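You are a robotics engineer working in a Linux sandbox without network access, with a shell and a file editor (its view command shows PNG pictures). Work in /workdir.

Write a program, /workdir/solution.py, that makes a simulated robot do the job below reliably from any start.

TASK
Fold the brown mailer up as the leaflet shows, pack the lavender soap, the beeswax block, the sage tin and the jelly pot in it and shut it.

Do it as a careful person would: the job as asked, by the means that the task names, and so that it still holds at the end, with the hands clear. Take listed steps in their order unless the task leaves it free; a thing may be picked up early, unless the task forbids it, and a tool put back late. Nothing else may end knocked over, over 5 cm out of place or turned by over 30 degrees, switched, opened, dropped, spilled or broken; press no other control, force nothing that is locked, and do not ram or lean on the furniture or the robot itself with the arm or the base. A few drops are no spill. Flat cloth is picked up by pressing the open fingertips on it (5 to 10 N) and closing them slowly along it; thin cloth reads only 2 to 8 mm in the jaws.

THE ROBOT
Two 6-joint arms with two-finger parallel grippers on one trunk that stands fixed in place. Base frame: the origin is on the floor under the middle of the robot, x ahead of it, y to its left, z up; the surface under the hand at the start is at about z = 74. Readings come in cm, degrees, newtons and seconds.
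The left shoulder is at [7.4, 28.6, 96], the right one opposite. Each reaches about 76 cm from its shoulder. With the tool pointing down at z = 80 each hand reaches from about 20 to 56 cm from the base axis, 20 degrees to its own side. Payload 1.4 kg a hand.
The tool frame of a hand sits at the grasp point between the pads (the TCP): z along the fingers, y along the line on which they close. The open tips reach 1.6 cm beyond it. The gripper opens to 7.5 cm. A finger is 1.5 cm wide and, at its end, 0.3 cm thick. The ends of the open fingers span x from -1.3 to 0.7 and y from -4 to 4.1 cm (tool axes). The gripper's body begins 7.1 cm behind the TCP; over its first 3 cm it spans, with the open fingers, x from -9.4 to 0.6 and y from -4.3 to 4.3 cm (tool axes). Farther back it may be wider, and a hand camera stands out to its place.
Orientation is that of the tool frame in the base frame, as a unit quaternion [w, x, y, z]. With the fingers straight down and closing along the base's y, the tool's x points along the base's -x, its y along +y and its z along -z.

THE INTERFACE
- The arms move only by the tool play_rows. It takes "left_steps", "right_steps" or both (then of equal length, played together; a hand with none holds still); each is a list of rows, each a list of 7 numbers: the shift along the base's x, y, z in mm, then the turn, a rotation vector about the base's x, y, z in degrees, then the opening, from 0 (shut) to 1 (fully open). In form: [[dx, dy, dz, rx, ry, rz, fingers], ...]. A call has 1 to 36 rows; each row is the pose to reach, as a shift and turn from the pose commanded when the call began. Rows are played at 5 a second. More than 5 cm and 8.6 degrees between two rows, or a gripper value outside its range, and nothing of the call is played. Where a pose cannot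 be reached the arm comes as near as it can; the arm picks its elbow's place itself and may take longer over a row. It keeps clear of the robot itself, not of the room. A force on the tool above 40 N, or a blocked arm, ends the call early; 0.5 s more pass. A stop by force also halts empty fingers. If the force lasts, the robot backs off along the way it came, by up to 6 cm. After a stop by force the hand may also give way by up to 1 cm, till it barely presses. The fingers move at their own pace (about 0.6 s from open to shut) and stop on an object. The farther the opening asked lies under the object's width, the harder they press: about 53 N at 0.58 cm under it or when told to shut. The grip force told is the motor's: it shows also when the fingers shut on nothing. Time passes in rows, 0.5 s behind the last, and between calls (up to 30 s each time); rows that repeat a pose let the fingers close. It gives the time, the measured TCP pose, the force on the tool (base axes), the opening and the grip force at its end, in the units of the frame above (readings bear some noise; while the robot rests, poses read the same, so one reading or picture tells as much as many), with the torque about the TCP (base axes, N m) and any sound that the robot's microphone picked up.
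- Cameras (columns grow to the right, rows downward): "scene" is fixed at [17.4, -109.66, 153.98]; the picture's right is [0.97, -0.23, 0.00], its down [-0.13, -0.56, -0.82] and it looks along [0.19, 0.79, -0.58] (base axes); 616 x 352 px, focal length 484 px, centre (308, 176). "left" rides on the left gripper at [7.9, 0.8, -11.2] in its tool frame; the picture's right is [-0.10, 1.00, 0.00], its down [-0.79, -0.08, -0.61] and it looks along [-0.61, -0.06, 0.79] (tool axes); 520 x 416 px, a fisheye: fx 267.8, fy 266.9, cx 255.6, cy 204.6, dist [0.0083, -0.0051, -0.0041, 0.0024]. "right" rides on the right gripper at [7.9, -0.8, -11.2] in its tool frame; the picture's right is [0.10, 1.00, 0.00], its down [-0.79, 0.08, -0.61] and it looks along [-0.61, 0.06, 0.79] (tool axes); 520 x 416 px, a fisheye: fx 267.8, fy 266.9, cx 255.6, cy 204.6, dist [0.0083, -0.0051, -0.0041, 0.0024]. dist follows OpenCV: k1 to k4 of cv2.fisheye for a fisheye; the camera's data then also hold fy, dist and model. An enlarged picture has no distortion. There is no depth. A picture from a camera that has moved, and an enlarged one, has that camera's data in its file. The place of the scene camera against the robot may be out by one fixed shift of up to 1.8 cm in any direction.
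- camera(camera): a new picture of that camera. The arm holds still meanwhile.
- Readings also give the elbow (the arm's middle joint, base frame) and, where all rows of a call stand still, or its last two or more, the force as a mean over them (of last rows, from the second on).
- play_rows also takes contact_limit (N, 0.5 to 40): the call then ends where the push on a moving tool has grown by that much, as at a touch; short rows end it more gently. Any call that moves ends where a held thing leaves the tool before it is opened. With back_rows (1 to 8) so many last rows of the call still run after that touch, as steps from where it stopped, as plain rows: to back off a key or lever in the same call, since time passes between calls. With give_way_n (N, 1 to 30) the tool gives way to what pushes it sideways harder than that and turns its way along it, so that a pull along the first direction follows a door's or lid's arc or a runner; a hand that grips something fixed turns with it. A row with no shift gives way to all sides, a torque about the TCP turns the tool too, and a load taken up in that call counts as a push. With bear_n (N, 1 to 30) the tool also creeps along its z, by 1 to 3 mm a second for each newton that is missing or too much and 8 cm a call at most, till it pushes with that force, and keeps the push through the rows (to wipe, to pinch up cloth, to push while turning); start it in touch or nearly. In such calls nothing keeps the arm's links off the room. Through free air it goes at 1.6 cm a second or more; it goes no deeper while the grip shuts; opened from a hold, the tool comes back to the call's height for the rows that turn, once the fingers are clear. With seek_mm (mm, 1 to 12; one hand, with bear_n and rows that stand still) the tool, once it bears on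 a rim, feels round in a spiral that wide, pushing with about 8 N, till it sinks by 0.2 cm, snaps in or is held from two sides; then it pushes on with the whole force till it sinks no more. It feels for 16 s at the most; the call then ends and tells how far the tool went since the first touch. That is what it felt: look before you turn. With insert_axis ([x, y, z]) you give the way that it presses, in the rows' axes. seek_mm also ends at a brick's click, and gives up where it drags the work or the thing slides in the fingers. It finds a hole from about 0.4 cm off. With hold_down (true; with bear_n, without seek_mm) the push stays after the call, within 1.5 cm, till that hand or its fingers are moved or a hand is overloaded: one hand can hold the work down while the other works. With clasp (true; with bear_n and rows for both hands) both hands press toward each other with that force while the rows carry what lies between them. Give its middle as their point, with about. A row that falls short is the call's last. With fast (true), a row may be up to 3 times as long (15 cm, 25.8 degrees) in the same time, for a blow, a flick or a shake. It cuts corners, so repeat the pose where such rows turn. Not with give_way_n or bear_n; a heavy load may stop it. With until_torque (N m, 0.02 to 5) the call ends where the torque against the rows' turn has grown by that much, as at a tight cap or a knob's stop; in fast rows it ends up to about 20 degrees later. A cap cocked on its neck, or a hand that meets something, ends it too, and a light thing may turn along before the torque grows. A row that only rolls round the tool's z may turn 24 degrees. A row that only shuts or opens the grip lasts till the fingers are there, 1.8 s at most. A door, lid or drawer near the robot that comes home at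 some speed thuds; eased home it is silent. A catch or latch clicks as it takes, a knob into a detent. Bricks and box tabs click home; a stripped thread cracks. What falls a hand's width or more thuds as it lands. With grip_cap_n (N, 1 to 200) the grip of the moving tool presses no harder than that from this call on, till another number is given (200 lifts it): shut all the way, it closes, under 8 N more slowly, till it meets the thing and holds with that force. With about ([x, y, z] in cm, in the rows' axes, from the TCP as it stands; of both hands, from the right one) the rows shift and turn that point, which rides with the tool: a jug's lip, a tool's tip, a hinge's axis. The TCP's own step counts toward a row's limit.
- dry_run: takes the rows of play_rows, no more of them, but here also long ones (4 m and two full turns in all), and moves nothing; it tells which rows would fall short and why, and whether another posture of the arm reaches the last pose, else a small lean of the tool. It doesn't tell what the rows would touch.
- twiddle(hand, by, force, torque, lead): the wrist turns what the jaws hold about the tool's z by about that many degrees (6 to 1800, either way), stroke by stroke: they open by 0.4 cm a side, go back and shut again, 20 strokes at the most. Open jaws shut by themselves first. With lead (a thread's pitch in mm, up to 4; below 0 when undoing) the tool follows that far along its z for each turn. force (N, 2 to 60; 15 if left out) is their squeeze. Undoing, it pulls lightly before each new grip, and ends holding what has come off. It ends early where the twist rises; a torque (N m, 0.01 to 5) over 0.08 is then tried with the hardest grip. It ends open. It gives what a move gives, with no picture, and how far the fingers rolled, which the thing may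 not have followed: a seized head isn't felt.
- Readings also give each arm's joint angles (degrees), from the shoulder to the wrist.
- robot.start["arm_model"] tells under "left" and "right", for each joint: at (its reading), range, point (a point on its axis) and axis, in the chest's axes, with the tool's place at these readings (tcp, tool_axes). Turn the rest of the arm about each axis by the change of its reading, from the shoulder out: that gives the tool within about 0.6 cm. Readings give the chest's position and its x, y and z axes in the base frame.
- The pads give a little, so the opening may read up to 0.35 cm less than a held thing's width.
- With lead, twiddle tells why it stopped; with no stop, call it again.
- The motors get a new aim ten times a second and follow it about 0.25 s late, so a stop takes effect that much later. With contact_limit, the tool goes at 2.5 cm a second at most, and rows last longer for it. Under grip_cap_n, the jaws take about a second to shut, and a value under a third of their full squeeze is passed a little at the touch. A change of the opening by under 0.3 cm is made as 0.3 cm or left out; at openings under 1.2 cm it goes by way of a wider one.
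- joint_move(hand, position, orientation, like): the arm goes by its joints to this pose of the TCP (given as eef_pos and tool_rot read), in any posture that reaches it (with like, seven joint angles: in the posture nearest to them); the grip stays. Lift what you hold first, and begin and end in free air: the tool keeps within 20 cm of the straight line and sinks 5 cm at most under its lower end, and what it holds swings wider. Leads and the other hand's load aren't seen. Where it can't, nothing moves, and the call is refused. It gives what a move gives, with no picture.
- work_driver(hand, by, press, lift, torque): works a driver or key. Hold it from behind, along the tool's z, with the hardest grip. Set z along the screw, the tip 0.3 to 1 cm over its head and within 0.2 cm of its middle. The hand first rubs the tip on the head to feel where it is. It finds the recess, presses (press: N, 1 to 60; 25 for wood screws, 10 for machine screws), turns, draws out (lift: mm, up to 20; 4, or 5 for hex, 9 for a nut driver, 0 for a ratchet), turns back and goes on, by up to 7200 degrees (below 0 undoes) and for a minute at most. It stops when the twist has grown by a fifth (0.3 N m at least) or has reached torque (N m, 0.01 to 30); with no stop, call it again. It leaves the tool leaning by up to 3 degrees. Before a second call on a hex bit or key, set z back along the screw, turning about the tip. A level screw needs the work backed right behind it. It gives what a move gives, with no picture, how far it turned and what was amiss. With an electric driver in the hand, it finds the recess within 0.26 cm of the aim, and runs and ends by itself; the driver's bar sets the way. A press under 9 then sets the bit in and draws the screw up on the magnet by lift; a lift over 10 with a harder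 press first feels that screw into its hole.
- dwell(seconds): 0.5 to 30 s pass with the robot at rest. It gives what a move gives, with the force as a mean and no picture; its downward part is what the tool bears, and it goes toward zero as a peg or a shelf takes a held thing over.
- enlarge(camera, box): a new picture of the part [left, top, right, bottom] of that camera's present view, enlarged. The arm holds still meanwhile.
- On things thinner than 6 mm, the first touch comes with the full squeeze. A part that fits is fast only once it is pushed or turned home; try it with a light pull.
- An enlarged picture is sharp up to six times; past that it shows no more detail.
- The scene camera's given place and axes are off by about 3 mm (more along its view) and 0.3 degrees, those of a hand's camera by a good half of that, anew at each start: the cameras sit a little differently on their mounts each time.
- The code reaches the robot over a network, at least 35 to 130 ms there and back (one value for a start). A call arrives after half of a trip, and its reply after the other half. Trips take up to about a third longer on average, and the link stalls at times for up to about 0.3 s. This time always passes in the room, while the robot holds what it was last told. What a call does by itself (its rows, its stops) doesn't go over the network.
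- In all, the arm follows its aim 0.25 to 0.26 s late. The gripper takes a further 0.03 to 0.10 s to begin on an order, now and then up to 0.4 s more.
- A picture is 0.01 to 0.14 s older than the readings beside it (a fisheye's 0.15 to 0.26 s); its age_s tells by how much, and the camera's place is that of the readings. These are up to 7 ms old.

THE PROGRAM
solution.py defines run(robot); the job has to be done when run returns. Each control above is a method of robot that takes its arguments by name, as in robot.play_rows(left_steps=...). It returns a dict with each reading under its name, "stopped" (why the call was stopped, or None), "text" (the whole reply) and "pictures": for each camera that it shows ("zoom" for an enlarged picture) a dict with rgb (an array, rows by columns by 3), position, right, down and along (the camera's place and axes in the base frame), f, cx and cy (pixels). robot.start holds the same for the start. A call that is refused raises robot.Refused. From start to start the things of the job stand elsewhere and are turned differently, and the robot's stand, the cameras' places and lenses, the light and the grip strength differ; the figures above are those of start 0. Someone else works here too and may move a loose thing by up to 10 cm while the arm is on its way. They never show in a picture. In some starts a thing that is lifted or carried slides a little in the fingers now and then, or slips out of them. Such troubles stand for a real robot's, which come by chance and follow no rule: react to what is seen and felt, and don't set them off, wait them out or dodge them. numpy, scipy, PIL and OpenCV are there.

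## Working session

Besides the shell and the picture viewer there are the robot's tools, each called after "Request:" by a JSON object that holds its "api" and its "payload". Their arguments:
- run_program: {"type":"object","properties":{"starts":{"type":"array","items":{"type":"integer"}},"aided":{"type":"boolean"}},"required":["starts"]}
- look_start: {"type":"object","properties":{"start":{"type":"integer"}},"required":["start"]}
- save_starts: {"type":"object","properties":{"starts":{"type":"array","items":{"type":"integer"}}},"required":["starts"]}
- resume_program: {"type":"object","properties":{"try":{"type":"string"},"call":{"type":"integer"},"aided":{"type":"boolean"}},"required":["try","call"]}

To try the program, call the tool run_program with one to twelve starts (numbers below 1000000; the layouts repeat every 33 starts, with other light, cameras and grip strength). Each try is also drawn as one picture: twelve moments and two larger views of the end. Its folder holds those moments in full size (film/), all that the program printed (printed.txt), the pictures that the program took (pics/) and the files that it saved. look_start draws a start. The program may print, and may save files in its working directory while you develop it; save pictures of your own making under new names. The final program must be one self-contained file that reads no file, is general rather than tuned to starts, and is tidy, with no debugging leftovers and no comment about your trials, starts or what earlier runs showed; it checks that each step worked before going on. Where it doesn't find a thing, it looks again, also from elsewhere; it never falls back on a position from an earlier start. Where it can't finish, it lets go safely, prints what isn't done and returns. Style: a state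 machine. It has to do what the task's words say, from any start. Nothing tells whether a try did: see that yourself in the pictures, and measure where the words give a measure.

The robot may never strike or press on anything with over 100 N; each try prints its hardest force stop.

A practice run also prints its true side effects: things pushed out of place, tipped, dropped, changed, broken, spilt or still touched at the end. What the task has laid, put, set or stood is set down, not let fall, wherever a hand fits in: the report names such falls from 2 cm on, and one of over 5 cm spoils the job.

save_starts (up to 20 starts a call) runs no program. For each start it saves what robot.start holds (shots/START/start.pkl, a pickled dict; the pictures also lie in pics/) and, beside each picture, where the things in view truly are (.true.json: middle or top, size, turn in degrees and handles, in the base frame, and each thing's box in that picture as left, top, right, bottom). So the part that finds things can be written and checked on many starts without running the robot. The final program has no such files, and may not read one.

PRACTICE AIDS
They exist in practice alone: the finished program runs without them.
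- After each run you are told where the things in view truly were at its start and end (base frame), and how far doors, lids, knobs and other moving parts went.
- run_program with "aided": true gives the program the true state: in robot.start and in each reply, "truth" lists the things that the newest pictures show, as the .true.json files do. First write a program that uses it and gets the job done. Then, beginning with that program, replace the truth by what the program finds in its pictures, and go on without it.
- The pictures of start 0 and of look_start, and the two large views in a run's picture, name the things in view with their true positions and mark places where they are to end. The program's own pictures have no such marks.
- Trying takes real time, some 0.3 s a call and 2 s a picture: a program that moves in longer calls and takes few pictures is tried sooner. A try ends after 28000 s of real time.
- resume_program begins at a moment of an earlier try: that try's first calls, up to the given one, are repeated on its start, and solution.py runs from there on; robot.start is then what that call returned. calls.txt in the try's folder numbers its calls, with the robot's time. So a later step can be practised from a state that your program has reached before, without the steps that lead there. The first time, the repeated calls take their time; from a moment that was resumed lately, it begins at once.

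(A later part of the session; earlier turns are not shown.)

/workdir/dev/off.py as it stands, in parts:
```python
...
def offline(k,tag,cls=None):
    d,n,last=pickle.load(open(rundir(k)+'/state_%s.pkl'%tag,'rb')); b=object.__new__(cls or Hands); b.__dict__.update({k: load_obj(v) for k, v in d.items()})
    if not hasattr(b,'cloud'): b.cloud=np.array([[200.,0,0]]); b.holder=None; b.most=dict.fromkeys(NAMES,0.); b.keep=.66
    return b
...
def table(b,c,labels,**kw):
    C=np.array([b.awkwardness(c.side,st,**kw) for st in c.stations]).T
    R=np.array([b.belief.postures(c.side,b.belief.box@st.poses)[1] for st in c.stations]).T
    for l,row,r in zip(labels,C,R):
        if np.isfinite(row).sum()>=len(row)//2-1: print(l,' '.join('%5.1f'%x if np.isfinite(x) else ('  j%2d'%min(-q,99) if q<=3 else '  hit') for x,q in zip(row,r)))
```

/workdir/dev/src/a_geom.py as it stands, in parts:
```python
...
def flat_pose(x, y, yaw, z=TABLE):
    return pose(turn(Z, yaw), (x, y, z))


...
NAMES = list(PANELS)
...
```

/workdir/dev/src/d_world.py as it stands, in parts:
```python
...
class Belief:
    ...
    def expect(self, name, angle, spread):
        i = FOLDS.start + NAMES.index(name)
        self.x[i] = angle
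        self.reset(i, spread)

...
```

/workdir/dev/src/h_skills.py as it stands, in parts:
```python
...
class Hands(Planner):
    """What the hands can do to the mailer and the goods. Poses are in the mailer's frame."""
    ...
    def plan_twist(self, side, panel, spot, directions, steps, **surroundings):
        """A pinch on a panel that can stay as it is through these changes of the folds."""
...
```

```bash
cd /workdir/dev; cat x_base.py x_t.py x_a.py off.py build.py last.sh pics.sh
```

```text
import json, pickle
class Log:
    """dev wrapper: records every call"""
    def __init__(s, robot):
        s.r = robot; s.start = robot.start; s.Refused = robot.Refused; s.log = []; s.last = robot.start
        s.f = open('log.pkl', 'wb'); s.n = 0; s.add('start', {}, robot.start)
    def add(s, name, kw, r):
        pickle.dump(dict(n=s.n, name=name, kw=kw, r={k: v for k, v in r.items() if k != 'pictures'}), s.f); s.f.flush()
    def __getattr__(s, name):
        def call(**kw):
            r = getattr(s.r, name)(**kw); s.n += 1; s.add(name, kw, r); s.last = r
            return r
        return call

np.set_printoptions(precision=1, suppress=True, linewidth=200)
TN = {'front wall': 'front', 'back wall': 'back', 'lid': 'lid', 'tuck flap': 'tuck'}
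for _s, _n in (('L', 'left'), ('R', 'right')):
    TN.update({_n + ' outer wall': 'outer' + _s, _n + ' wall top': 'top' + _s, _n + ' inner wall': 'inner' + _s, _n + ' front ear': 'frontear' + _s, _n + ' back ear': 'backear' + _s, _n + ' lid wing': 'wing' + _s})
def truth_of(r):
    T = {t['name']: t for t in r.get('truth', [])}
    return T.get('brown mailer'), {TN[n[13:]]: t['now'] for n, t in T.items() if n[13:] in TN}
def tell(b, tag, *sides):
    m, a = truth_of(b.robot.last)
    s = ' '.join('%s %s>%s F%s w%.1f' % (h[0], apply(inverse(b.belief.box) @ b.tool(h), [0, 0, TIP]), apply(inverse(b.belief.box) @ b.aimed(h), [0, 0, TIP]), np.round(b.arms[h].force), b.arms[h].width) for h in sides)
    snd = [l for l in b.robot.last['text'].split('\n') if 'sound' in l or 'heard' in l]
    say('#%d' % b.robot.n, tag, s, '|', m and '%s %d %d' % (m['centre'], m['yaw'] + 90, m['tilt']), {k: round(v, 1) if abs(v) < 10 else round(v) for k, v in a.items() if abs(v) > 2}, b.robot.last['stopped'] or '', *snd)
def zoom(b, point=None, size=45):
    c = b.scene
    p = (b.belief.box[:3, 3] + [0, 0, 4] if point is None else apply(b.belief.box, point)) - c['position']; z = p @ c['along']
    u = c['cx'] + c['f'] * (p @ c['right']) / z; v = c['cy'] + c['f'] * (p @ c['down']) / z; w = max(52, c['f'] * size / z / 2)
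    return b.robot.enlarge(camera='scene', box=[int(max(0, u - w)), int(max(0, v - w * .57)), int(min(616, u + w)), int(min(352, v + w * .57))])
def dev_start(robot):
    b = Body(Log(robot)); b.scene = {k: v for k, v in robot.start['pictures']['scene'].items() if k != 'rgb'}; m, _ = truth_of(robot.start)
    b.belief.box = flat_pose(m['centre'][0], m['centre'][1], m['yaw'] + 90)
    for i, s in ((36, .5), (37, .5), (41, .01)): b.belief.reset(i, s)
    return b
def dump_obj(o):
    if isinstance(o, (Belief, Chain, Arm)) or isinstance(o, Thing): return ('OBJ', type(o).__name__, {k: dump_obj(v) for k, v in o.__dict__.items()})
    if isinstance(o, dict): return {k: dump_obj(v) for k, v in o.items()}
    if isinstance(o, list): return [dump_obj(v) for v in o]
    return o
def load_obj(o):
    if isinstance(o, tuple) and len(o) == 3 and isinstance(o[0], str) and o[0] == 'OBJ':
        r = object.__new__(globals()[o[1]]); r.__dict__.update({k: load_obj(v) for k, v in o[2].items()}); return r
    if isinstance(o, dict): return {k: load_obj(v) for k, v in o.items()}
    if isinstance(o, list): return [load_obj(v) for v in o]
    return o
def save_state(b, tag):
    d = {k: dump_obj(v) for k, v in b.__dict__.items() if k not in ('robot', 'reply', 'shots')}
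    pickle.dump((d, b.robot.n, {k: v for k, v in b.robot.last.items() if k != 'pictures'}), open('state_%s.pkl' % tag, 'wb'))
    say('STATE', tag, 'at call', b.robot.n)
def resume(robot, cls=None):
    import base64, zlib
    d, n, last = pickle.loads(zlib.decompress(base64.b64decode(STATE)))
    b = object.__new__(cls or Body); b.__dict__.update({k: load_obj(v) for k, v in d.items()}); b.robot = Log(robot); b.robot.n = n; b.robot.last = last; b.reply = last; b.shots = {}
    for a in b.arms.values(): a.arrivals = getattr(a, 'arrivals', 0)
    return b
def say(*a):
    with open('say.txt', 'a') as f: print(*a, file=f)

def dev_look(self, side):
    shot = self.shoot(side); prior = self.belief
    self.belief, share = observe(prior, shot)
    m, a = truth_of(self.robot.last); B = self.belief
    pickle.dump((dump_obj(prior), {k: v for k, v in shot.items() if k != 'view'}, {k: v for k, v in self.robot.last['pictures'][side].items()}, m, a), open('look_%d.pkl' % self.robot.n, 'wb'))
    say('   #%d look %s %s' % (self.robot.n, side[0], share and round(share, 2)), B.box[:2, 3], '%.1f' % yaw_of(B.box), ' '.join('%s %.0f~%.0f(%s)' % (k, v, B.doubts[k], '%.0f' % a[k] if k in a else '?') for k, v in B.angles.items() if prior.doubts[k] > 2.6))
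    return share
Body.look = dev_look
import inspect, time
def describe(T):
    z = T[:3, 2]; return '(%d %d c%d)' % (np.degrees(np.arctan2(z[0], -z[2])), np.degrees(np.arctan2(z[1], -z[2])), yaw_of(T))
SEEN = {}
def changes(b):
    m, a = truth_of(b.robot.last); out = []
    if m:
        p = (*m['centre'][:2], m['yaw'] + 90, m['tilt'])
        if np.abs(np.subtract(p, SEEN.get('box', (0,) * 4)) * (1, 1, .2, .2)).max() > .25: SEEN['box'] = p; out.append('BOX %.1f %.1f %d t%d' % p)
    for k, v in a.items():
        if abs(v - SEEN.get(k, 0)) > 1.9: SEEN[k] = v; out.append('%s %d' % (k, round(v)))
    for t in b.robot.last.get('truth', []):
        if not t['name'].startswith('brown') and 'centre' in t:
            p = (*t['centre'], t.get('tilt', 0))
            if np.abs(np.subtract(p, SEEN.get(t['name'], (0,) * 4)) * (1, 1, 1, .1)).max() > .3:
                SEEN[t['name']] = p; out.append('%s %s t%d' % (t['name'].split()[1].upper(), apply(inverse(b.belief.box), t['centre']), p[3]))
    snd = [l[:90] for l in b.robot.last['text'].split('\n') if re.search('sound|heard|reach|would|click', l)]
    return ' '.join(out + snd + ([str(b.robot.last['stopped'])[:90]] if b.robot.last['stopped'] else []))
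def caller():
    return '<'.join('%s' % f.function for f in inspect.stack(0)[2:7] if f.function not in ('go', 'shove', 'move', 'w', 'bring', 'prepare', 'approach', '<lambda>', 'watch'))[:22]
def traced(cls, name, after):
    f = getattr(cls, name)
    def w(self, *a, **k):
        t = time.process_time(); r = f(self, *a, **k); after(self, r, time.process_time() - t, *a); return r
    setattr(cls, name, w)
def _move(b, r, t, paths):
    Bi = inverse(b.belief.box); s = ''
    for h in paths:
        if h == getattr(b, 'holder', None) and len(paths) > 1: continue
        p = apply(Bi @ b.tool(h), TIP * Z); s += ' %s%s lag%s F%s w%.1f' % (h[0], p, apply(Bi @ b.aimed(h), TIP * Z) - p, np.round(b.arms[h].force).astype(int), b.arms[h].width)
    say('#%d' % b.robot.n, caller() + re.sub(r' +', ' ', s).replace('[ ', '[').replace(' ]', ']'), '|', changes(b))
def _follow(b, r, t, side, *a):
    c = changes(b)
    if c or not r: say('#%d' % b.robot.n, 'TRAVEL', side, r, c)
def _plan(b, c, t, side, *a): say('   plan', caller(), side[0], '%.1f' % c.cost, '%.0fs' % t, describe(c.ways[0].T), describe(c.ways[-1].T), apply(c.ways[0].T, TIP * Z))
def _route(b, r, t, side, *a):
    if r is None or t > 8: say('   route', side, r is not None, '%.0fs' % t)
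traced(Body, 'move', _move); traced(Body, 'follow', _follow); traced(Planner, 'plan_rigid', _plan); traced(Planner, 'plan_supple', _plan); traced(Planner, 'route', _route)
def sync(b, spread=1.5):
    m, a = truth_of(b.robot.last)
    for k, v in a.items(): b.belief.expect(k, v, spread if abs(v) > 1 else .2)
def truth_box(b):
    m, a = truth_of(b.robot.last)
    if m:
        b.belief.box = flat_pose(m['centre'][0], m['centre'][1], m['yaw'] + 90)
        for i, s in ((36, .15), (37, .15), (41, .008)): b.belief.reset(i, s)
    sync(b)
def truth_things(b):
    for t in b.robot.last.get('truth', []):
        for g in b.things:
            if g.name == t['name']: g.pose = flat_pose(*t['centre'][:2], t['yaw'], t['centre'][2] - g.size[2] / 2)
def upgrade(b):
    b.cloud = np.array([[200., 0, 0]]); b.holder = 'left'; b.most = dict.fromkeys(NAMES, 0.); b.keep = .66; b.things = make_things()
    b.most.update(front=146, back=141, wingL=70, outerL=80)
def clouds(b, without=None):
    b.cloud = np.vstack([[[200., 0, 0]]] + [t.points() for t in b.things if t.pose is not None and t is not without])
def press_top(b, w):
    s = SIGN[w]; P = touching(np.array([0, 9.3 * s, 6.7]), -Z, UPRIGHT)
    c = b.plan_rigid(w, [Station(shifted(P, 2 * Z), dislike=3 * (1 + P[:, 2, 2])), Station(P, push=-20 * Z)], others=b.balls(OTHER[w]))
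    b.approach(c)
    for f in (5, 12, 20, 30): b.go({w: Way(c.ways[1].T, 0, -f * Z)}, speed=.7, hold=2)
    b.go({w: [c.ways[1].T, c.ways[0].T]})
def run(robot):
    b = resume(robot, Hands); upgrade(b); truth_box(b); truth_things(b); clouds(b)
    press_top(b, 'right'); truth_box(b)
    b.crease_wing('right'); truth_box(b)
    c = b.prepare([(partial(b.plan_twist, 'left', 'wingL', (20.3, 12.4), np.arange(225, 290, 10), [{'wingL': a} for a in (5, -30, 0)]), FLOOR_SPOTS)])
    b.seize([c]); b.twist([c], [{'wingL': a} for a in (20, 5, -10, -20, -30)]); b.robot.dwell(seconds=2); b.twist([c], [{'wingL': a} for a in (-15, 0)]); b.release([c]); truth_box(b)
    save_state(b, 'a')
    b.roll('left'); zoom(b); press_top(b, 'left'); truth_box(b)
    b.crease_wing('left'); truth_box(b); zoom(b)
    save_state(b, 'b')
    b.let_go()
    for t, (u, v) in zip(b.things, ((2.7, 5.1), (-1.9, 5.1), (.4, -5.3), (.4, -.2))):
        b.robot.camera(camera='scene'); truth_things(b); clouds(b, t); P = [flat_pose(u, v, 0, CARD)]
        cost, side, lean = b.plan_carry(t, P); say(t.name, cost, side, lean)
        b.take_up(side, t, lean); b.shoot(side); b.set_down(side, t, lean, P); b.shoot(side)
    save_state(b, 'c')
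from lib import *
import base64,zlib,time
for f in ('x_base.py','x_t.py'): exec(open(f).read())
np.set_printoptions(precision=1,suppress=True,linewidth=200)
def say(*a): print(*a)
def offline(k,tag,cls=None):
    d,n,last=pickle.load(open(rundir(k)+'/state_%s.pkl'%tag,'rb')); b=object.__new__(cls or Hands); b.__dict__.update({k: load_obj(v) for k, v in d.items()})
    if not hasattr(b,'cloud'): b.cloud=np.array([[200.,0,0]]); b.holder=None; b.most=dict.fromkeys(NAMES,0.); b.keep=.66
    return b
def explain(b,c,**kw):
    for st,i in zip(c.stations,c.picks):
        Q,room=b.belief.postures(c.side,b.belief.box@st.poses[i:i+1]); C,r=arm_balls(b.belief,c.side,Q,st.grip); need=room_needed(st.grip,len(r))
        f=np.minimum(cKDTree(b.mailer(st.folds,st.spare)).query(C[0])[0]-.14,C[0,:,2]-TABLE)-r; k=np.argmin(np.where(need>0,f/np.maximum(need,.01),99))
        print('    ',{a:round(x) for a,x in st.folds.items()},describe(st.poses[i]),'q',Q[0].round().astype(int),'room %d'%room[0],'free %.1f/%.1f at'%(f[k],need[k]),apply(inverse(b.belief.box),C[0,k]),'cost %.1f'%b.awkwardness(c.side,st,**kw)[i])
def table(b,c,labels,**kw):
    C=np.array([b.awkwardness(c.side,st,**kw) for st in c.stations]).T
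    R=np.array([b.belief.postures(c.side,b.belief.box@st.poses)[1] for st in c.stations]).T
    for l,row,r in zip(labels,C,R):
        if np.isfinite(row).sum()>=len(row)//2-1: print(l,' '.join('%5.1f'%x if np.isfinite(x) else ('  j%2d'%min(-q,99) if q<=3 else '  hit') for x,q in zip(row,r)))
import sys,glob
def text(extra=()):
    return ''.join(open(f).read() for f in sorted(glob.glob('/workdir/dev/src/*.py')))+''.join('\n\n'+open(f).read() for f in extra)
if __name__=='__main__':
    import base64,zlib
    args=[a for a in sys.argv[1:] if ':' not in a]; t=text(['/workdir/dev/x_base.py']+['/workdir/dev/'+a for a in args] if args else [])
    for a in sys.argv[1:]:
        if ':' in a:
            k,tag=a.split(':'); f=glob.glob('/workdir/runs/%s*/state_%s.pkl'%(k,tag))[0]
            import pickle; print(f, 'call', pickle.load(open(f,'rb'))[1])
            t+='\nSTATE=%r\n'%base64.b64encode(zlib.compress(open(f,'rb').read()))
    compile(t,'solution.py','exec')
    open('/workdir/solution.py','w').write(t)
#!/bin/bash
# prints say.txt (and any traceback) of the newest run(s)
n=$(ls /workdir/runs | sed 's/_.*//' | sort -n | tail -1)
for d in /workdir/runs/${n}_*; do echo "== $d"; cat $d/say.txt 2>/dev/null | tail -n ${1:-100}; tail -n 12 $d/printed.txt; done
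#!/bin/bash
# montage of pictures of the newest run: pics.sh pattern cols scale [tail n]
n=$(ls /workdir/runs | sed 's/_.*//' | sort -n | tail -1)
cd /workdir/dev; python3 mont.py m.png ${2:-3} ${3:-1} $(ls /workdir/runs/${n}_*/pics/*${1}*.png | sort -V | tail -n ${4:-12})
```

```bash
cd /workdir/dev; cat x_h.py x_h2.py; ls old; cat lib.py
```

```text
def pad(tip, along, back, push, width):
    "the trailing finger's inner pad ends at tip"
    T = hand(tip, along, back)
    return T @ pose(p=[0, np.sign(T[:3, 1] @ push) * width / 2, 0])
def dirn(u, v):
    "finger direction leaning by u degrees toward +u and v toward +v"
    return unit([np.tan(np.radians(u)), np.tan(np.radians(v)), -1])
def go(b, paths, **kw):
    return b.move({h: [w.carried(b.belief.box) for w in ways(p)] for h, p in paths.items()}, **kw)
def sync(b, spread=3):
    m, a = truth_of(b.robot.last)
    for k, v in a.items(): b.belief.expect(k, v, spread if abs(v) > 1 else .2)
def up(T, z): return pose(p=z * Z) @ T
def here(b, side): return inverse(b.belief.box) @ b.tool(side)
def press(b, side, T, force=18, height=CARD):
    go(b, {side: Way(up(T, -.3), None, -4 * Z)}, speed=.7); m = b.felt(side, TABLE + height)
    go(b, {side: Way(here(b, side), None, -force * Z)}); say('press miss %.2f' % m)
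def let_go(b, side, z=3):
    T = here(b, side); go(b, {side: [T, up(T, z)]}, speed=1.2)
def tip_of(b, side): return apply(here(b, side), TIP * Z)
def flick(b, w, name, e, hd, back, F=4., fw=10, top=45):
    "friction lift"
    p = heading(hd); e = np.array([*e, .05])
    L = lambda tip: pad(tip, unit(-Z + np.tan(np.radians(fw)) * p), heading(back), p, 3)
    trav(b, w, Way(L(e - .9 * p + 1.5 * Z), 3)); b.settle([w]); b.belief.nudged(.2, .7); b.look(w)
    go(b, {w: [L(e - .9 * p - .5 * Z)]}, speed=.5); go(b, {w: Way(L(e - .9 * p), 3, -6 * Z)}, leading=0); m = b.felt(w, TABLE)
    for f in (4, 2.5, 1, -.5, -2):
        go(b, {w: Way(L(e), 3, F * p - f * Z)}, speed=.5, leading=0); d = (here(b, w)[:3, 3] - L(e)[:3, 3]) @ p; tell(b, 'slide %.1f d=%.2f' % (f, d), w)
        if d > 0: break
    def arc(psi, f):
        T = panel_poses({name: psi})[name]
        return Way(L(apply(T, e)), 3, f * T[:3, :3] @ p + 4 * Z)
    go(b, {w: [arc(8, F), arc(25, F), arc(top, F)]}, speed=.8, ramp=4, leading=0); tell(b, 'lifted', w)
    T = here(b, w); go(b, {w: [T, pose(p=-4 * p) @ T]}, speed=1.2); tell(b, 'off', w)
def units(phi): return min(phi, 14) + .37 * max(phi - 14, 0)
def wall_way(e, phi, r, v, along, back, k=.03, off=.4):
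    "e=+1 back wall, -1 front wall"
    a = np.radians(phi); out = np.array([e * np.cos(a), 0, np.sin(a)]); n = np.array([-e * np.sin(a), 0, np.cos(a)])
    return Way(hand(np.array([6.15 * e, v, .14]) + r * out - off * n, along, back), 0, k * 19 * units(phi) / r * n)
def spatula(s, e, lean=62, yaw=22, width=4):
    a = np.cos(np.radians(yaw)) * leaning(-90 * s, lean) + np.sin(np.radians(yaw)) * e * X
    return lambda tip: pad(tip, a, -e * X, Z, width)
def wall_pt(e, phi, r, v, off=.14):
    a = np.radians(phi); out = np.array([e * np.cos(a), 0, np.sin(a)]); n = np.array([-e * np.sin(a), 0, np.cos(a)])
    return np.array([6.15 * e, v, .14]) + r * out - off * n, 19 * (units(phi) + 3) / r * n
def insist(b, w, T, f, extra, k, tag='', rounds=3, speed=.7, grip=None):
    "go to T pushing with k*f + extra; raise k until the tip is there along f"
    n = unit(f)
    for i in range(rounds):
        go(b, {w: Way(T, grip, k * f + extra)}, speed=speed)
        lag = apply(T, TIP * Z) - tip_of(b, w); d = lag @ n
        if abs(d) < .35 or (d < 0 and i): break
        k = np.clip(k + 2.2 * d / np.linalg.norm(f), 0, 22 / np.linalg.norm(f))
        if d < 0: break
    tell(b, '%s k=%.3f F=%.1f lag=%.1f n=%d' % (tag, k, k * np.linalg.norm(f), d, i), w)
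    return k
def hold_at(b, o, u, v, s, force=28, look=False, du=10, dv=25, grip=0, cam=-120):
    H = hand([u, v, CARD + .25], dirn(du, dv * s), heading(cam * s))
    go(b, {o: Way(up(H, 3), grip)}); b.settle([o], .3)
    if look: b.look(o)
    press(b, o, H, force); tell(b, 'hold', o)
def truth_box(b):
    m, a = truth_of(b.robot.last)
    b.belief.box = flat_pose(m['centre'][0], m['centre'][1], m['yaw'] + 90)
    for i, s in ((36, .15), (37, .15), (41, .008)): b.belief.reset(i, s)
    sync(b, 1.5)
def rest_of(most): return .63 * max(most - 14, 0)
def strain(phi, most): return phi - rest_of(max(phi, most))
def wall_at(e, phi, r, v, off):
    a = np.radians(phi); out = np.array([e * np.cos(a), 0, np.sin(a)]); n = np.array([-e * np.sin(a), 0, np.cos(a)])
    return np.array([6.15 * e, v, .14]) + r * out - off * n, n
def shove(b, w, o, wws, share=.6, speed=.8):
    "worker along ways; the holder leans against the level part of the push"
    H = inverse(b.belief.box) @ b.aimed(o); fz = b.arms[o].push[2]
    go(b, {w: wws, o: [Way(H, None, [-share * x.push[0], -share * x.push[1], fz]) for x in wws]}, speed=speed)
def on_panel(b, name, p, angles=None):
    T = panel_poses(angles or b.belief.angles)[name]; return apply(T, [*p, CARD / 2]), T[:3, :3]
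def pinch(b, w, width=0): go(b, {w: Way(inverse(b.belief.box) @ b.aimed(w), width)}, hold=3)
def trav(b, side, way):
    import time; t = time.time(); ok = b.travel(side, ways(way)[0].carried(b.belief.box), np.zeros((0, 3)))
    if not ok or time.time() - t > 8: say('travel', side, ok, '%.1fs' % (time.time() - t), b.reply['text'][:200] if not ok else '')
def hold_at(b, o, u, v, s, force=28, look=False, du=10, dv=25, grip=0, cam=-120):
    H = hand([u, v, CARD + .25], dirn(du, dv * s), heading(cam * s))
    trav(b, o, Way(up(H, 3), grip)); b.settle([o], .3)
    if look: b.look(o)
    press(b, o, H, force); tell(b, 'hold', o)
def overfold(b, w, o, s, most, to):
    hold_at(b, o, -1, -14.5 * s, s, 28, du=5, dv=32, cam=-170)
    F = lambda tip: hand(tip, dirn(0, -58 * s), -X)
    def at(phi, r=11, v=10.5, off=.6):
        p, n = wall_at(1, phi, r, v * s, off); return Way(F(p), 0, 35 * max(0, strain(phi, most)) / strain(max(phi, most), most) / r * n)
    a = rest_of(most) - 14
    trav(b, w, at(a, v=17)); b.settle([w]); b.look(w); go(b, {w: at(a)})
    shove(b, w, o, [at(p) for p in np.linspace(a, to, 8)[1:]]); tell(b, 'pushed', w, o); zoom(b)
    most = to; a = rest_of(most) - 14
    shove(b, w, o, [at(p) for p in np.linspace(to, a, 5)[1:]] + [at(a, v=17)]); let_go(b, o, 4); b.belief.expect('back', a + 10, 9); b.belief.nudged(.5, 2); b.look(w); b.look(o); tell(b, 'relaxed', w)
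def ear_way(angles, name, psi, s, e, h=3.3, r=4.3, off=.4, most=0, M=10):
    T = panel_poses({**angles, name: psi})[name]; tip = apply(T, [e * (6.15 + h), s * (9.5 + r), -off])
    return Way(hand(tip, dirn(np.interp(psi, [0, 150], [8, 22]) * (e > 0), -np.interp(psi, [0, 90], [50, 42]) * s), [.36 if e > 0 else 0, s, 0]), 0, M / r * max(0, strain(psi, most)) / max(30, strain(max(psi, most), most)) * T[:3, 2])
def fold_ear(b, w, o, name, s, e, to=150):
    A = b.belief.angles; W = lambda p, **k: ear_way(A, name, p, s, e, **k)
    trav(b, w, W(-12, r=8.5)); b.settle([w]); b.look(w); A = b.belief.angles
    go(b, {w: W(-12)}, speed=1); tell(b, 'behind', w)
    shove(b, w, o, [W(p) for p in np.linspace(0, to / 2, 5)], speed=1); tell(b, 'half', w)
    shove(b, w, o, [W(p) for p in np.linspace(to / 2, to, 5)[1:]], speed=1); tell(b, 'over', w); zoom(b)
    shove(b, w, o, [W(p, most=to) for p in np.linspace(to, rest_of(to) - 20, 5)[1:]], speed=1)
    go(b, {w: pose(p=[0, 5 * s, 3]) @ here(b, w)}); b.belief.expect(name, rest_of(to), 15); b.belief.nudged(.3, 1); b.look(w); tell(b, 'ear done', w)
def flap_way(side, al, be, lean, w, F, r=4.3, u=-1, off=.15):
    s = 1 if side == 'L' else -1; T = panel_poses({'outer' + side: al, 'top' + side: be / 2, 'inner' + side: be / 2})['inner' + side]
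    n = T[:3, 2]; t = -s * T[:3, 1] * np.interp(al + be, [150, 200], [.4, 0])
    return Way(pad(apply(T, [u, s * (16.81 + r), -off]), dirn(3, -lean * s), -X, s * Y, w), w, F * (n + t))
def back_way(phi, s, most, r=8.5, v=7, off=.5, M=35):
    p, n = wall_at(1, phi, r, v * s, off)
    return Way(hand(p, dirn(np.interp(phi, [90, 150], [-18, 0]), -np.interp(phi, [100, 160], [56, 35]) * s), -X), 0, M * max(0, strain(phi, most)) / strain(max(phi, most), most) / r * n)
def wing_way(s, phi, most, r=11, v=10.5, off=.6, M=35):
    p, n = wall_at(1, phi, r, v * s, off); return Way(hand(p, dirn(0, -58 * s), -X), 0, M * max(0, strain(phi, most)) / strain(max(phi, most), most) / r * n)
def crush_way(e, s, phi, F, r=5.3, v=3.5, off=.35, du=None):
    "closed finger of the hand on side s on the outer face of a wall"
    p, n = wall_at(e, phi, r, v * s, off); du = np.interp(phi, [95, 150], [-22, -5]) * e if du is None else du
    return Way(hand(p, dirn(du, -12 * s), heading(100 * s)), 0, F * unit(n - .5 * Z))
def crush_back(b, w, o, s, most, steps):
    hold_at(b, o, -1, -14.5 * s, s, 28, du=5, dv=32, cam=-170); a = b.belief.angles['back'] - 8
    trav(b, w, wing_way(s, a, most, v=17)); b.settle([w]); b.look(w); go(b, {w: wing_way(s, a, most)})
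    shove(b, w, o, [wing_way(s, p, most) for p in np.linspace(a, 148, 8)[1:]]); tell(b, 'pushed', w, o)
    T = here(b, o); go(b, {o: [T, pose(p=[1, -4 * s, 3]) @ T]}, speed=1.2)
    b.belief.expect('back', 140, 5)
    C = lambda p, F: Way(crush_way(1, -s, p, 0).T, 0, -F * Z)
    trav(b, o, Way(up(C(140, 0).T, 2.5), 0)); b.settle([o], .3); tell(b, 'above', o)
    for p, F in steps:
        go(b, {o: C(p, F)}, speed=.7); tell(b, 'crush %d' % F, o)
    zoom(b)
    go(b, {o: [C(155, 8), C(140, 0), up(C(140, 0).T, 3)]}, speed=.8); tell(b, 'back', o, w)
    hold_at(b, o, -1, -14.5 * s, s, 28, du=5, dv=32, cam=-170)
    shove(b, w, o, [wing_way(s, p, 170) for p in np.linspace(140, 70, 5)[1:]] + [wing_way(s, 70, 170, v=17)]); let_go(b, o, 4)
def wing_way(s, phi, most, r=11, v=10.5, off=.6, M=35):
    p, n = wall_at(1, phi, r, v * s, off); return Way(hand(p, dirn(np.interp(phi, [50, 100], [24, 0]), -58 * s), -X), 0, M * max(0, strain(phi, most)) / strain(max(phi, most), most) / r * n)
def fold_ear(b, w, o, name, s, e, to=146, h=1.7):
    A = b.belief.angles; W = lambda p, **k: ear_way(A, name, p, s, e, **{'h': h, **k})
    trav(b, w, W(-12, r=8.5, h=2.5)); b.settle([w]); b.look(w); A = b.belief.angles
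    go(b, {w: W(-12)}, speed=1); tell(b, 'behind', w)
    shove(b, w, o, [W(p) for p in np.linspace(0, 35, 3)], speed=1); tell(b, 'third', w)
    shove(b, w, o, [W(p) for p in np.linspace(35, to / 2, 3)[1:]], speed=1); tell(b, 'half', w)
    shove(b, w, o, [W(p) for p in np.linspace(to / 2, to, 5)[1:]], speed=1); b.robot.dwell(seconds=20); tell(b, 'over', w)
    shove(b, w, o, [W(p, most=to) for p in np.linspace(to, 62, 5)[1:]], speed=1)
    go(b, {w: pose(p=[0, 5 * s, 4]) @ here(b, w)}); b.belief.expect(name, 85, 8); b.belief.nudged(.3, 1); b.look(w); tell(b, 'ear done', w)
def ear_way(angles, name, psi, s, e, h=1.7, r=4.5, off=.4, most=0, M=10):
    T = panel_poses({**angles, name: psi})[name]; tip = apply(T, [e * (6.15 + h), s * (9.5 + r), -off - np.interp(psi, [0, 30], [.2, 0])])
    k = [0, 30, 60, 90, 120, 146]
    du, dv, roll = [np.interp(psi, k, v) for v in (((28, 28, 25, 8, -14, -20), (50, 50, 50, 52, 50, 46), (15, 15, 18, 22, 22, 15)) if e < 0 else ((-10, -12, 10, 20, 20, 20), (53, 53, 52, 50, 50, 50), (-30, -30, -30, -15, -15, -15)))]
    return Way(hand(tip, dirn(du, -dv * s), s * Y) @ pose(turn(Z, roll * s)), 0, M / r * max(0, strain(psi, most)) / max(30, strain(max(psi, most), most)) * T[:3, 2])
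def ear_way(angles, name, psi, s, e, h=1.7, r=4.5, off=.4, most=0, M=10):
    T = panel_poses({**angles, name: psi})[name]; tip = apply(T, [e * (6.15 + h), s * (9.5 + r), -off - np.interp(psi, [0, 30], [.2, 0])])
    k = [0, 30, 60, 90, 120, 146]
    du, dv, roll = [np.interp(psi, k, v) for v in (((28, 28, 26, 12, 10, 10), (46, 46, 50, 50, 50, 50), (0, 0, 0, -5, -28, -30)) if e < 0 else ((-10, -8, 10, 20, 20, 22), (54, 53, 52, 50, 50, 48), (-30, -35, -25, -5, 0, 5)))]
    return Way(hand(tip, dirn(du, -dv * s), s * Y) @ pose(turn(Z, roll * s)), 0, M / r * max(0, strain(psi, most)) / max(30, strain(max(psi, most), most)) * T[:3, 2])
def flap_way(side, al, be, lean, w, F, r=4.3, u=-.5, off=.15):
    s = 1 if side == 'L' else -1; T = panel_poses({'outer' + side: al, 'top' + side: be / 2, 'inner' + side: be / 2})['inner' + side]
    n = T[:3, 2]; t = -s * T[:3, 1] * np.interp(al + be, [150, 200], [.4, 0])
    return Way(pad(apply(T, [u, s * (16.81 + r), -off]), dirn(28, -lean * s), -X, s * Y, w), w, F * (n + t))
def front_way(phi, most=0, r=4.2, v=-6.5, F=None, off=.4, M=33):
    p, n = wall_at(-1, phi, r, v, off); lean = np.interp(phi, [60, 140], [45, 46])
    return Way(hand(p, leaning(15, lean), heading(-75)), 0, (M * max(0, strain(phi, most)) / max(strain(max(phi, most), most), 14) / r if F is None else F) * n)
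def front_way(phi, most=0, r=4.2, v=3, F=None, off=.4, M=33, s=-1):
    p, n = wall_at(-1, phi, r, v, off)
    return Way(hand(p, leaning(-15 * s, 45), heading(75 * s)), 0, (M * max(0, strain(phi, most)) / max(strain(max(phi, most), most), 14) / r if F is None else F) * n)
def raise_flap(b, w, s, top=85):
    S = 'L' if s > 0 else 'R'
    p = -s * Y; e = np.array([-.5, 22.87 * s, .05]); L = lambda tip: pad(tip, unit(-Z + np.tan(np.radians(10)) * p), -X, p, 3)
    trav(b, w, Way(L(e - .9 * p + 1.5 * Z), 3)); b.settle([w]); b.belief.nudged(.2, .7); b.look(w)
    go(b, {w: [L(e - .9 * p - .5 * Z)]}, speed=.5); go(b, {w: Way(L(e - .9 * p), 3, -6 * Z)}, leading=0); m = b.felt(w, TABLE); F = 4
    for f in (4, 2.5, 1, -.5, -2):
        go(b, {w: Way(L(e), 3, F * p - f * Z)}, speed=.5, leading=0); d = (here(b, w)[:3, 3] - L(e)[:3, 3]) @ p; tell(b, 'slide %.1f d=%.2f' % (f, d), w)
        if d > 0: break
    def arc(al, be, f, z, dz=0):
        T = panel_poses({'outer' + S: al, 'top' + S: be / 2, 'inner' + S: be / 2})['inner' + S]
        return Way(L(apply(T, e) - dz * Z), 3, f * p + z * Z)
    go(b, {w: [arc(3, 4, F, 4), arc(10, 12, F, 4), arc(25, 16, F, 3)]}, speed=.8, ramp=4, leading=0); tell(b, 'lifted', w)
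    go(b, {w: [arc(40, 16, 3.5, 2, .2), arc(55, 16, 3, 1, .6), arc(70, 16, 2.5, 0, 1), arc(top, 16, 2.5, 0, 1.4)]}, speed=1.2); tell(b, 'up', w); zoom(b)
    go(b, {w: [arc(60, 10, 1, 0, 1.4), arc(35, 4, 0, 0, 1), up(arc(30, 4, 0, 0).T, 3)]}, speed=1.5); tell(b, 'off', w)
    b.belief.expect('outer' + S, 45, 10); b.belief.expect('top' + S, 2, 2.5); b.belief.expect('inner' + S, 2, 2.5)
def lid_way(s, phi, most, r=10, v=8, off=.7, M=35):
    p, n = wall_at(1, phi, r, v * s, off); return Way(hand(p, dirn(np.interp(phi, [60, 100], [10, 0]), -58 * s), -X), 0, M * max(0, strain(phi, most)) / strain(max(phi, most), most) / r * n)
def nudge_walls(b, w, o, s):
    N = lambda p, **k: front_way(p, 150, v=5.5 * s, s=s, **k)
    trav(b, w, N(62, off=1.2)); b.settle([w]); go(b, {w: [N(75), N(90), N(96, F=2.5)]}, speed=.8); tell(b, 'front', w)
    go(b, {w: [N(80), N(62, off=1.2)]}); truth_box(b)
    trav(b, w, lid_way(s, 62, 150, v=17)); b.settle([w]); go(b, {w: lid_way(s, 62, 150)})
    go(b, {w: [lid_way(s, p, 150) for p in (75, 90, 100)]}, speed=1); tell(b, 'back', w)
    go(b, {w: [lid_way(s, p, 150) for p in (90, 75)] + [lid_way(s, 75, 150, v=18)]}); tell(b, 'back off', w); truth_box(b)
NONE = np.zeros((0, 3))
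def spot_on(angles, name, spot):
    "point on the outer face of a panel, and the direction that folds it"
    T = panel_poses(angles)[name]; return apply(T, [*spot, 0]), T[:3, 2]
def lever_of(angles, crease, point):
    T = panel_poses(angles)[crease]; return np.linalg.norm(np.cross(T[:3, :3] @ PANELS[crease][2], point - apply(T, PANELS[crease][1])))
def angle_of(angles, crease, panel, spot, point):
    "fold angle at which the spot lies in the direction of point"
    T = panel_poses(angles)[crease]; o = apply(T, PANELS[crease][1])
    return angles[crease] + angle_about(T[:3, :3] @ PANELS[crease][2], spot_on(angles, panel, spot)[0] - o, point - o)
def describe(T):
    z = T[:3, 2]; return '(%d %d c%d)' % (np.degrees(np.arctan2(z[0], -z[2])), np.degrees(np.arctan2(z[1], -z[2])), yaw_of(T))
def bend(b, w, o, crease, panel, spot, to, moment, most=0, dwell=0, start=None, back_to=None, extra=0):
    import time; t = time.time()
    A = b.belief.angles; a0 = A[crease] - 16 if start is None else start
    def station(a, A, m, off=0):
        B = {**A, crease: a}; p, n = spot_on(B, panel, spot); F = moment * max(0, strain(a, m)) / strain(143, 143) / lever_of(B, crease, p)
        return Station(touching(p - off * n, n), {**A, crease: max(a, A[crease])}, 0, F * n, dislike=(.15 + .04 * F) * np.linalg.norm(np.cross(ATTITUDES[:, :, 2], n), axis=1))
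    marks = np.linspace(a0, to, 2 + int((to - a0) / 24))
    S = [station(a, A, most) for a in marks]; S.insert(0, Station(S[0].poses @ pose(p=-3.5 * Z), A))
    best, worst = b.choose(w, S, NONE); T0 = S[0].poses[best.pop(0)]
    say('bend', crease, 'worst %.1f' % worst, '%.1fs' % (time.time() - t), *[describe(pose(ATTITUDES[i])) for i in best])
    def way(a, A, m, off=0):
        k = np.interp(a, marks, np.arange(len(marks))); i = min(int(k), len(marks) - 2); s = station(a, A, m, off)
        return Way(blend(s.poses[best[i]], s.poses[best[i + 1]], k - i), 0, s.push)
    trav(b, w, Way(T0, 0)); b.settle([w]); b.look(w); A = b.belief.angles
    go(b, {w: way(a0, A, most)}, speed=1.2)
    shove(b, w, o, [way(a, A, most) for a in marks[1:]], speed=1); aim = to
    for i in range(3):
        T = here(b, w); n = spot_on({**A, crease: to}, panel, spot)[1]; got = angle_of({**A, crease: to}, crease, panel, spot, apply(T, TIP * Z) + np.abs(n @ T[:3, :2]) @ (.6, .3) * n)
        tell(b, 'at %d got %d' % (aim, got), w)
        if got > to - 3 or not dwell: break
        aim += min(1.2 * (to - got), 15); shove(b, w, o, [way(aim, A, most)])
    if dwell: b.robot.dwell(seconds=dwell); tell(b, 'dwelt', w)
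    most = max(most, got); rest = rest_of(most); a1 = rest - 14 if back_to is None else back_to
    shove(b, w, o, [way(a, A, most + 10) for a in np.linspace(to, a1, 2 + int((to - a1) / 24))[1:]], speed=1.2)
    withdraw(b, w, 4.5); b.belief.expect(crease, rest, 8); b.belief.nudged(.3, 1); b.look(w); tell(b, crease + ' done', w)
    return most
def withdraw(b, w, d):
    T = b.aimed(w); P = np.array([T @ pose(p=-x * Z) for x in np.linspace(d, 0, 10)]); room = b.belief.postures(w, P)[1]
    b.move({w: P[np.argmax(room > 4)]})
k1.py
k2.py
k3.py
k4.py
k5.py
k6.py
src_058
t1.py
t10.py
t11.py
t12.py
t13.py
t14.py
t15.py
t16.py
t17.py
t18.py
t19.py
t2.py
t20.py
t3.py
t4.py
t5.py
t6.py
t7.py
t8.py
t9.py
x_e1.py
x_e10.py
x_e11.py
x_e12.py
x_e13.py
x_e14.py
x_e15.py
x_e16.py
x_e17.py
x_e18.py
x_e19.py
x_e2.py
x_e20.py
x_e21.py
x_e22.py
x_e23.py
x_e24.py
x_e25.py
x_e26.py
x_e27.py
x_e28.py
x_e29.py
x_e3.py
x_e30.py
x_e4.py
x_e5.py
x_e6.py
x_e7.py
x_e8.py
x_e9.py
import sys,glob,json,pickle,os
for _f in sorted(glob.glob('/workdir/dev/src/*.py')): exec(compile(open(_f).read(),_f,'exec'))
np.set_printoptions(precision=2,suppress=True,linewidth=200)
def load_pic(path):
    c=json.load(open(path[:-3]+'json')); c['rgb']=cv2.imread(path)[...,::-1].copy(); return c
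def load_start(i): return pickle.load(open(f'/workdir/shots/{i}/start.pkl','rb'))
def start_truth(i):
    T={}
    for c in ['scene','left','right']:
        for t in json.load(open(f'/workdir/shots/{i}/pics/000_{c}.true.json'))['things']: T[t['name']]=t
    return T
def true_box(T):
    c=T['brown mailer']['centre']; a=T['brown mailer']['yaw']+90
    if 'brown mailer left inner wall' in T and 'brown mailer right inner wall' in T:
        d=np.array(T['brown mailer left inner wall']['handles'][0])-T['brown mailer right inner wall']['handles'][0]; a=np.degrees(np.arctan2(-d[0],d[1]))
    return flat_pose(c[0],c[1],a)
def draw(view,cam_in_box,angles,sc=2,color=(0,255,0),im=None):
    if im is None: im=cv2.resize(view.rgb[...,::-1],None,fx=sc,fy=sc,interpolation=cv2.INTER_CUBIC)
    poses=panel_poses(angles); Ci=inverse(cam_in_box)
    Ts=np.array([poses[n] for n in NAMES])[EDGE_PANEL]
    P=np.einsum('nij,nj->ni',Ts[:,:3,:3],EDGE_PLACE)+Ts[:,:3,3]
    s=np.sign(np.einsum('ni,ni->n',Ts[:,:3,2],cam_in_box[:3,3]-P)); P=P+Ts[:,:3,2]*s[:,None]*CARD/2
    w,b=first_hit(poses,cam_in_box[:3,3],P)
    for p,v in zip(view.project(apply(Ci,P)),b>0.97):
        if v and abs(p).max()<5000: cv2.circle(im,tuple(int(x) for x in ((p+.5)*sc-.5)*16),16,color,-1,cv2.LINE_AA,4)
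    return im
def load_log(d):
    L=[]
    with open(d+'/log.pkl','rb') as f:
        while True:
            try: L.append(pickle.load(f))
            except (EOFError,pickle.UnpicklingError): break
    fs=[f for f in sorted(glob.glob(d+'/pics/*.png'),key=lambda f:int(os.path.basename(f).split('_')[0])) if not os.path.basename(f).startswith('000')]
    pe=[e for e in L if e['name'] in('camera','enlarge')]
    for e,f in zip(pe[::-1],fs[::-1]): e['pic']=f
    return L
def runs(n=1): return sorted(glob.glob('/workdir/runs/*'),key=lambda d:int(os.path.basename(d).split('_')[0]))[-n:]
def rundir(k): return glob.glob('/workdir/runs/%03d_*'%k)[0]
def rp(r,h):
    q=r[h+'_tool_rot']; return pose(Rot.from_quat([*q[1:],q[0]]).as_matrix(),r[h+'_eef_pos'])
def load_look(k,n):
    exec(open('/workdir/dev/x_base.py').read(),globals())
    pr,shot,pic,m,a=pickle.load(open(rundir(k)+'/look_%d.pkl'%n,'rb')); shot['view']=View(pic); return load_obj(pr),shot,m,a
def show_look(b,shot,sc=1.4): return draw(shot['view'],b.camera(shot['side'],shot['q'],shot['mount'])[0],b.angles,sc)
```

```bash
cd /workdir/dev
cat ../runs/059_start15/say.txt | cut -c1-220
```

```text
   plan press_top<run<<module> r 0.4 0s (23 20 c138) (23 20 c138) [ 0.  -9.3  8.9]
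#420 TRAVEL right True BOX 44.3 0.3 6 t0 frontearL 95 topR 75 front 88 outerL 39 innerR 104 outerR 90 backearL 92 frontearR 90 backearR 90 SOAP [  8.5 -25.1   1.2] t0 BLOCK [ 2.3 36.7  1. ] t0 TIN [22.6 18.2  1.2] t0 POT
   #422 look r 0.74 [44.3  0.1] 6.0 
#423 press_top<run<<module> r[-1.4 -9.3 6.7] lag[1.4 0. 0.2] F[-1 -1 8] w0.0 | topR 81 innerR 98 heard: click, click
#424 press_top<run<<module> r[-1.5 -9.4 6.4] lag[1.5 0.1 0.5] F[-2 -1 14] w0.0 | topR 87 innerR 92
#425 press_top<run<<module> r[-2. -9.5 5.9] lag[2. 0.2 1.] F[0 1 21] w0.0 | topR 93 innerR 88
#426 press_top<run<<module> r[-2.3 -9.6 5.3] lag[2.3 0.2 1.6] F[1 0 28] w0.0 | 
#427 press_top<run<<module> r[-0.7 -9.2 7.7] lag[0.7 -0.1 1.2] F[0 1 -1] w0.0 | 
   plan plan_push<bend<crease_ r 0.3 1s (14 59 c154) (14 59 c154) [  8.6 -15.7  13.3]
#428 TRAVEL right True back 88 wingL 36
   #432 look r 0.7 [44.   0.5] 4.8 
#433 bend<crease_wing<run r[9.1 -12.5 11.7] lag[-0.1 0.2 -0.1] F[0 -1 1] w0.0 | 
#434 bend<crease_wing r[4.7 -8.9 12.2] lag[-1.2 0.3 -0.4] F[6 -4 -1] w0.0 | BOX 43.5 0.1 1 t0 wingR 13 lid 9 back 91
#435 bend<crease_wing r[4.8 -8.6 12.2] lag[-1.2 0.5 -0.5] F[5 -4 0] w0.0 | 
#437 bend<crease_wing r[5.3 -12.2 11.8] lag[-0. -0.1 -0.2] F[-4 1 1] w0.0 | BOX 43.2 0.0 -1 t0 wingR 3
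#438 withdraw<bend<crease_w r[4.7 -16.1 13.7] lag[-0. -0. 0.1] F[0 0 -1] w0.0 | 
   #439 look r 0.38 [43.1 -0.4] 2.9 wingR 56~7(3)
   plan plan_twist<run<<module l inf 0s (33 -40 c-57) (3 -45 c-93) [ 2.1 13.4 16.1]
```

```bash
cd /workdir/dev; cat > o3.py <<'EOF'
from off import *
b=offline(58,'c'); b.belief.box=flat_pose(43.5,0,0)
for n in NAMES: b.belief.expect(n,0 if n[:3] in('lid','tuc','win') else 89,.2)
dirs=np.arange(170,290,10)
for spot in ((20.3,12.4),(21,11.5),(18.5,12.5)):
  for lid in (0,-10):
    b.belief.expect('lid',lid,.2)
    print(spot,lid)
    c=Hands.plan_twist(b,'left','wingL',spot,dirs,[{'wingL':a} for a in (50,100,120,135,148)])
    table(b,c,[(d,k) for d in dirs for k in '+-'])
EOF
python3 o3.py
```

```text
(20.3, 12.4) 0
   plan plan_twist<<module> l inf 0s (-1 10 c-90) (-6 -8 c58) [ 6.4 11.9 17.1]
(np.int64(190), '+')   0.2   1.3   j44   j15   1.0   2.6   hit   hit
(np.int64(200), '+')   0.1   0.2   j44   j14   0.6   0.3   hit   3.1
(np.int64(210), '+')   0.0   0.1   j44   j13   0.4   0.1   3.7   j 0
(np.int64(220), '+')   0.0   0.0   j45   j14   0.3   0.0   1.6   j 6
(np.int64(220), '-')   0.0   0.0   0.9   hit   hit   hit   hit   j 3
(np.int64(230), '+')   0.0   0.0   j47   j16   0.2   0.0   j-1   j90
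(np.int64(230), '-')   0.0   0.0   0.0   0.3   1.6   hit   hit   j13
(np.int64(240), '+')   0.0   0.0   j50   j22   0.3   0.0   j 9   j90
(np.int64(240), '-')   0.0   0.0   0.0   0.0   0.1   0.5   j 7   j90
(np.int64(250), '+')   0.1   0.1   j54   j31   0.9   0.2   j90   j90
(np.int64(250), '-')   0.1   0.1   0.0   0.0   0.0   0.1   j90   j90
(np.int64(260), '-')   0.8   0.9   0.1   0.1   1.9   j 0   j90   j90
(20.3, 12.4) -10
   plan plan_twist<<module> l inf 0s (-11 10 c-91) (-16 -8 c60) [ 8.3 11.9 16.9]
(np.int64(190), '+')   j 6   1.8   j42   j19   2.1   4.5   j90   j90
(np.int64(200), '+')   2.2   0.2   j43   j16   1.2   0.8   j90   j90
(np.int64(210), '+')   0.6   0.1   j44   j15   0.7   0.3   j90   j90
(np.int64(220), '+')   0.2   0.0   j45   j15   0.5   0.1   j90   j90
(np.int64(220), '-')   1.1   0.1   0.9   hit   hit   hit   j90   j90
(np.int64(230), '+')   0.1   0.0   j48   j16   0.4   0.1   j90   j90
(np.int64(230), '-')   0.4   0.0   0.0   0.3   1.6   hit   j90   j90
(np.int64(240), '+')   0.1   0.0   j51   j19   0.5   0.1   j90   j90
(np.int64(240), '-')   0.2   0.0   0.0   0.0   0.1   0.6   j90   j90
(np.int64(250), '+')   0.1   0.1   j56   j25   0.8   0.1   j90   j90
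(np.int64(250), '-')   0.2   0.1   0.0   0.0   0.0   0.2   j90   j90
(np.int64(260), '+')   0.6   1.0   j60   j34   j-1   0.4   j90   j90
(np.int64(260), '-')   1.9   1.0   0.0   0.0   0.1   0.3   j90   j90
(np.int64(270), '-')   j55   j 1   0.3   0.4   3.5   j 4   j90   j90
(21, 11.5) 0
   plan plan_twist<<module> l inf 0s (-1 10 c-90) (-6 -8 c58) [ 6.5 11.  17.8]
(np.int64(190), '+')   0.2   0.5   j45   j16   1.6   hit   hit  21.6
(np.int64(200), '+')   0.1   0.2   j45   j15   0.7   1.2   hit   j-2
(np.int64(210), '+')   0.0   0.1   j45   j14   0.5   0.2   hit   j 0
(np.int64(220), '+')   0.0   0.1   j46   j15   0.4   0.0   3.5   j 5
(np.int64(220), '-')   0.0   0.0   2.3   hit   hit   hit   hit   j 3
(np.int64(230), '+')   0.0   0.0   j48   j18   0.3   0.0   j-2   j90
(np.int64(230), '-')   0.0   0.0   0.1   0.8   2.7   hit   hit   j12
(np.int64(240), '+')   0.0   0.0   j50   j23   0.5   0.0   j 6   j90
(np.int64(240), '-')   0.0   0.0   0.0   0.0   0.2   1.1   j 5   j90
(np.int64(250), '+')   0.1   0.1   j54   j32   1.5   0.1   j90   j90
(np.int64(250), '-')   0.1   0.1   0.0   0.0   0.0   0.2   j25   j90
(np.int64(260), '-')   0.9   0.9   0.1   0.1   1.0   1.7   j90   j90
(21, 11.5) -10
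   plan plan_twist<<module> l inf 0s (-11 10 c-91) (-16 -8 c60) [ 8.4 11.  17.6]
(np.int64(200), '+')   j-1   0.3   j43   j17   1.5   2.0   j90   j90
(np.int64(210), '+')   0.7   0.1   j44   j16   0.9   0.5   j90   j90
(np.int64(220), '+')   0.2   0.0   j46   j16   0.7   0.2   j90   j90
(np.int64(220), '-')   1.5   0.1   2.3   hit   hit   hit   j90   j90
(np.int64(230), '+')   0.1   0.0   j48   j17   0.6   0.1   j90   j90
(np.int64(230), '-')   0.4   0.0   0.1   0.8   2.7   hit   j90   j90
(np.int64(240), '+')   0.1   0.0   j52   j20   0.7   0.0   j90   j90
(np.int64(240), '-')   0.2   0.0   0.0   0.0   0.2   1.2   j90   j90
(np.int64(250), '+')   0.1   0.1   j56   j26   1.3   0.0   j90   j90
(np.int64(250), '-')   0.1   0.1   0.0   0.0   0.0   0.2   j90   j90
(np.int64(260), '+')   0.7   1.0   j61   j35   j 2   0.1   j90   j90
(np.int64(260), '-')   0.8   1.0   0.0   0.0   0.0   0.1   j90   j90
(np.int64(270), '-')   j56   j 0   0.1   0.3   1.0   j-2   j90   j90
(18.5, 12.5) 0
   plan plan_twist<<module> l inf 0s (-1 10 c-90) (-6 -8 c58) [ 6.4 12.  15.3]
(np.int64(190), '+')   0.2   hit   j44   j15   2.0   2.5   hit   hit
(np.int64(200), '+')   0.1   1.4   j44   j14   2.4   1.9   hit   3.0
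(np.int64(210), '+')   0.0   0.1   j44   j13   0.7   0.9   hit   1.9
(np.int64(220), '+')   0.0   0.0   j45   j14   0.3   0.1   1.2   j 1
(np.int64(220), '-')   0.0   0.1   1.7   hit   hit   hit   hit   j-1
(np.int64(230), '+')   0.0   0.0   j47   j16   0.2   0.0   2.2   j90
(np.int64(230), '-')   0.0   0.0   0.0   0.2   1.4   hit   hit   j 7
(np.int64(240), '+')   0.0   0.0   j50   j21   0.8   0.1   j 7   j90
(np.int64(240), '-')   0.0   0.0   0.0   0.0   0.0   0.8   j 3   j90
(np.int64(250), '-')   0.1   0.1   0.0   0.0   0.2   1.7   j24   j90
(np.int64(260), '-')   0.9   0.9   0.5   0.3   hit   j 0   j90   j90
(18.5, 12.5) -10
   plan plan_twist<<module> l inf 0s (-11 10 c-91) (-16 -8 c60) [ 8.  12.  15.2]
(np.int64(200), '+')   0.7   1.4   j43   j16   2.9   2.5   j90   j90
(np.int64(210), '+')   0.2   0.1   j44   j15   1.0   1.0   j90   j90
(np.int64(220), '+')   0.1   0.0   j45   j14   0.5   0.1   j90   j90
(np.int64(220), '-')   0.4   0.1   1.7   hit   hit   hit   j90   j90
(np.int64(230), '+')   0.0   0.0   j48   j15   0.4   0.0   j90   j90
(np.int64(230), '-')   0.1   0.0   0.0   0.2   1.4   hit   j90   j90
(np.int64(240), '+')   0.0   0.0   j51   j18   0.4   0.0   j90   j90
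(np.int64(240), '-')   0.1   0.0   0.0   0.0   0.0   0.9   j90   j90
(np.int64(250), '+')   0.1   0.1   j56   j24   0.7   0.1   j90   j90
(np.int64(250), '-')   0.1   0.1   0.0   0.0   0.0   0.1   j90   j90
(np.int64(260), '-')   1.0   1.0   0.0   0.0   0.6   1.7   j90   j90
```

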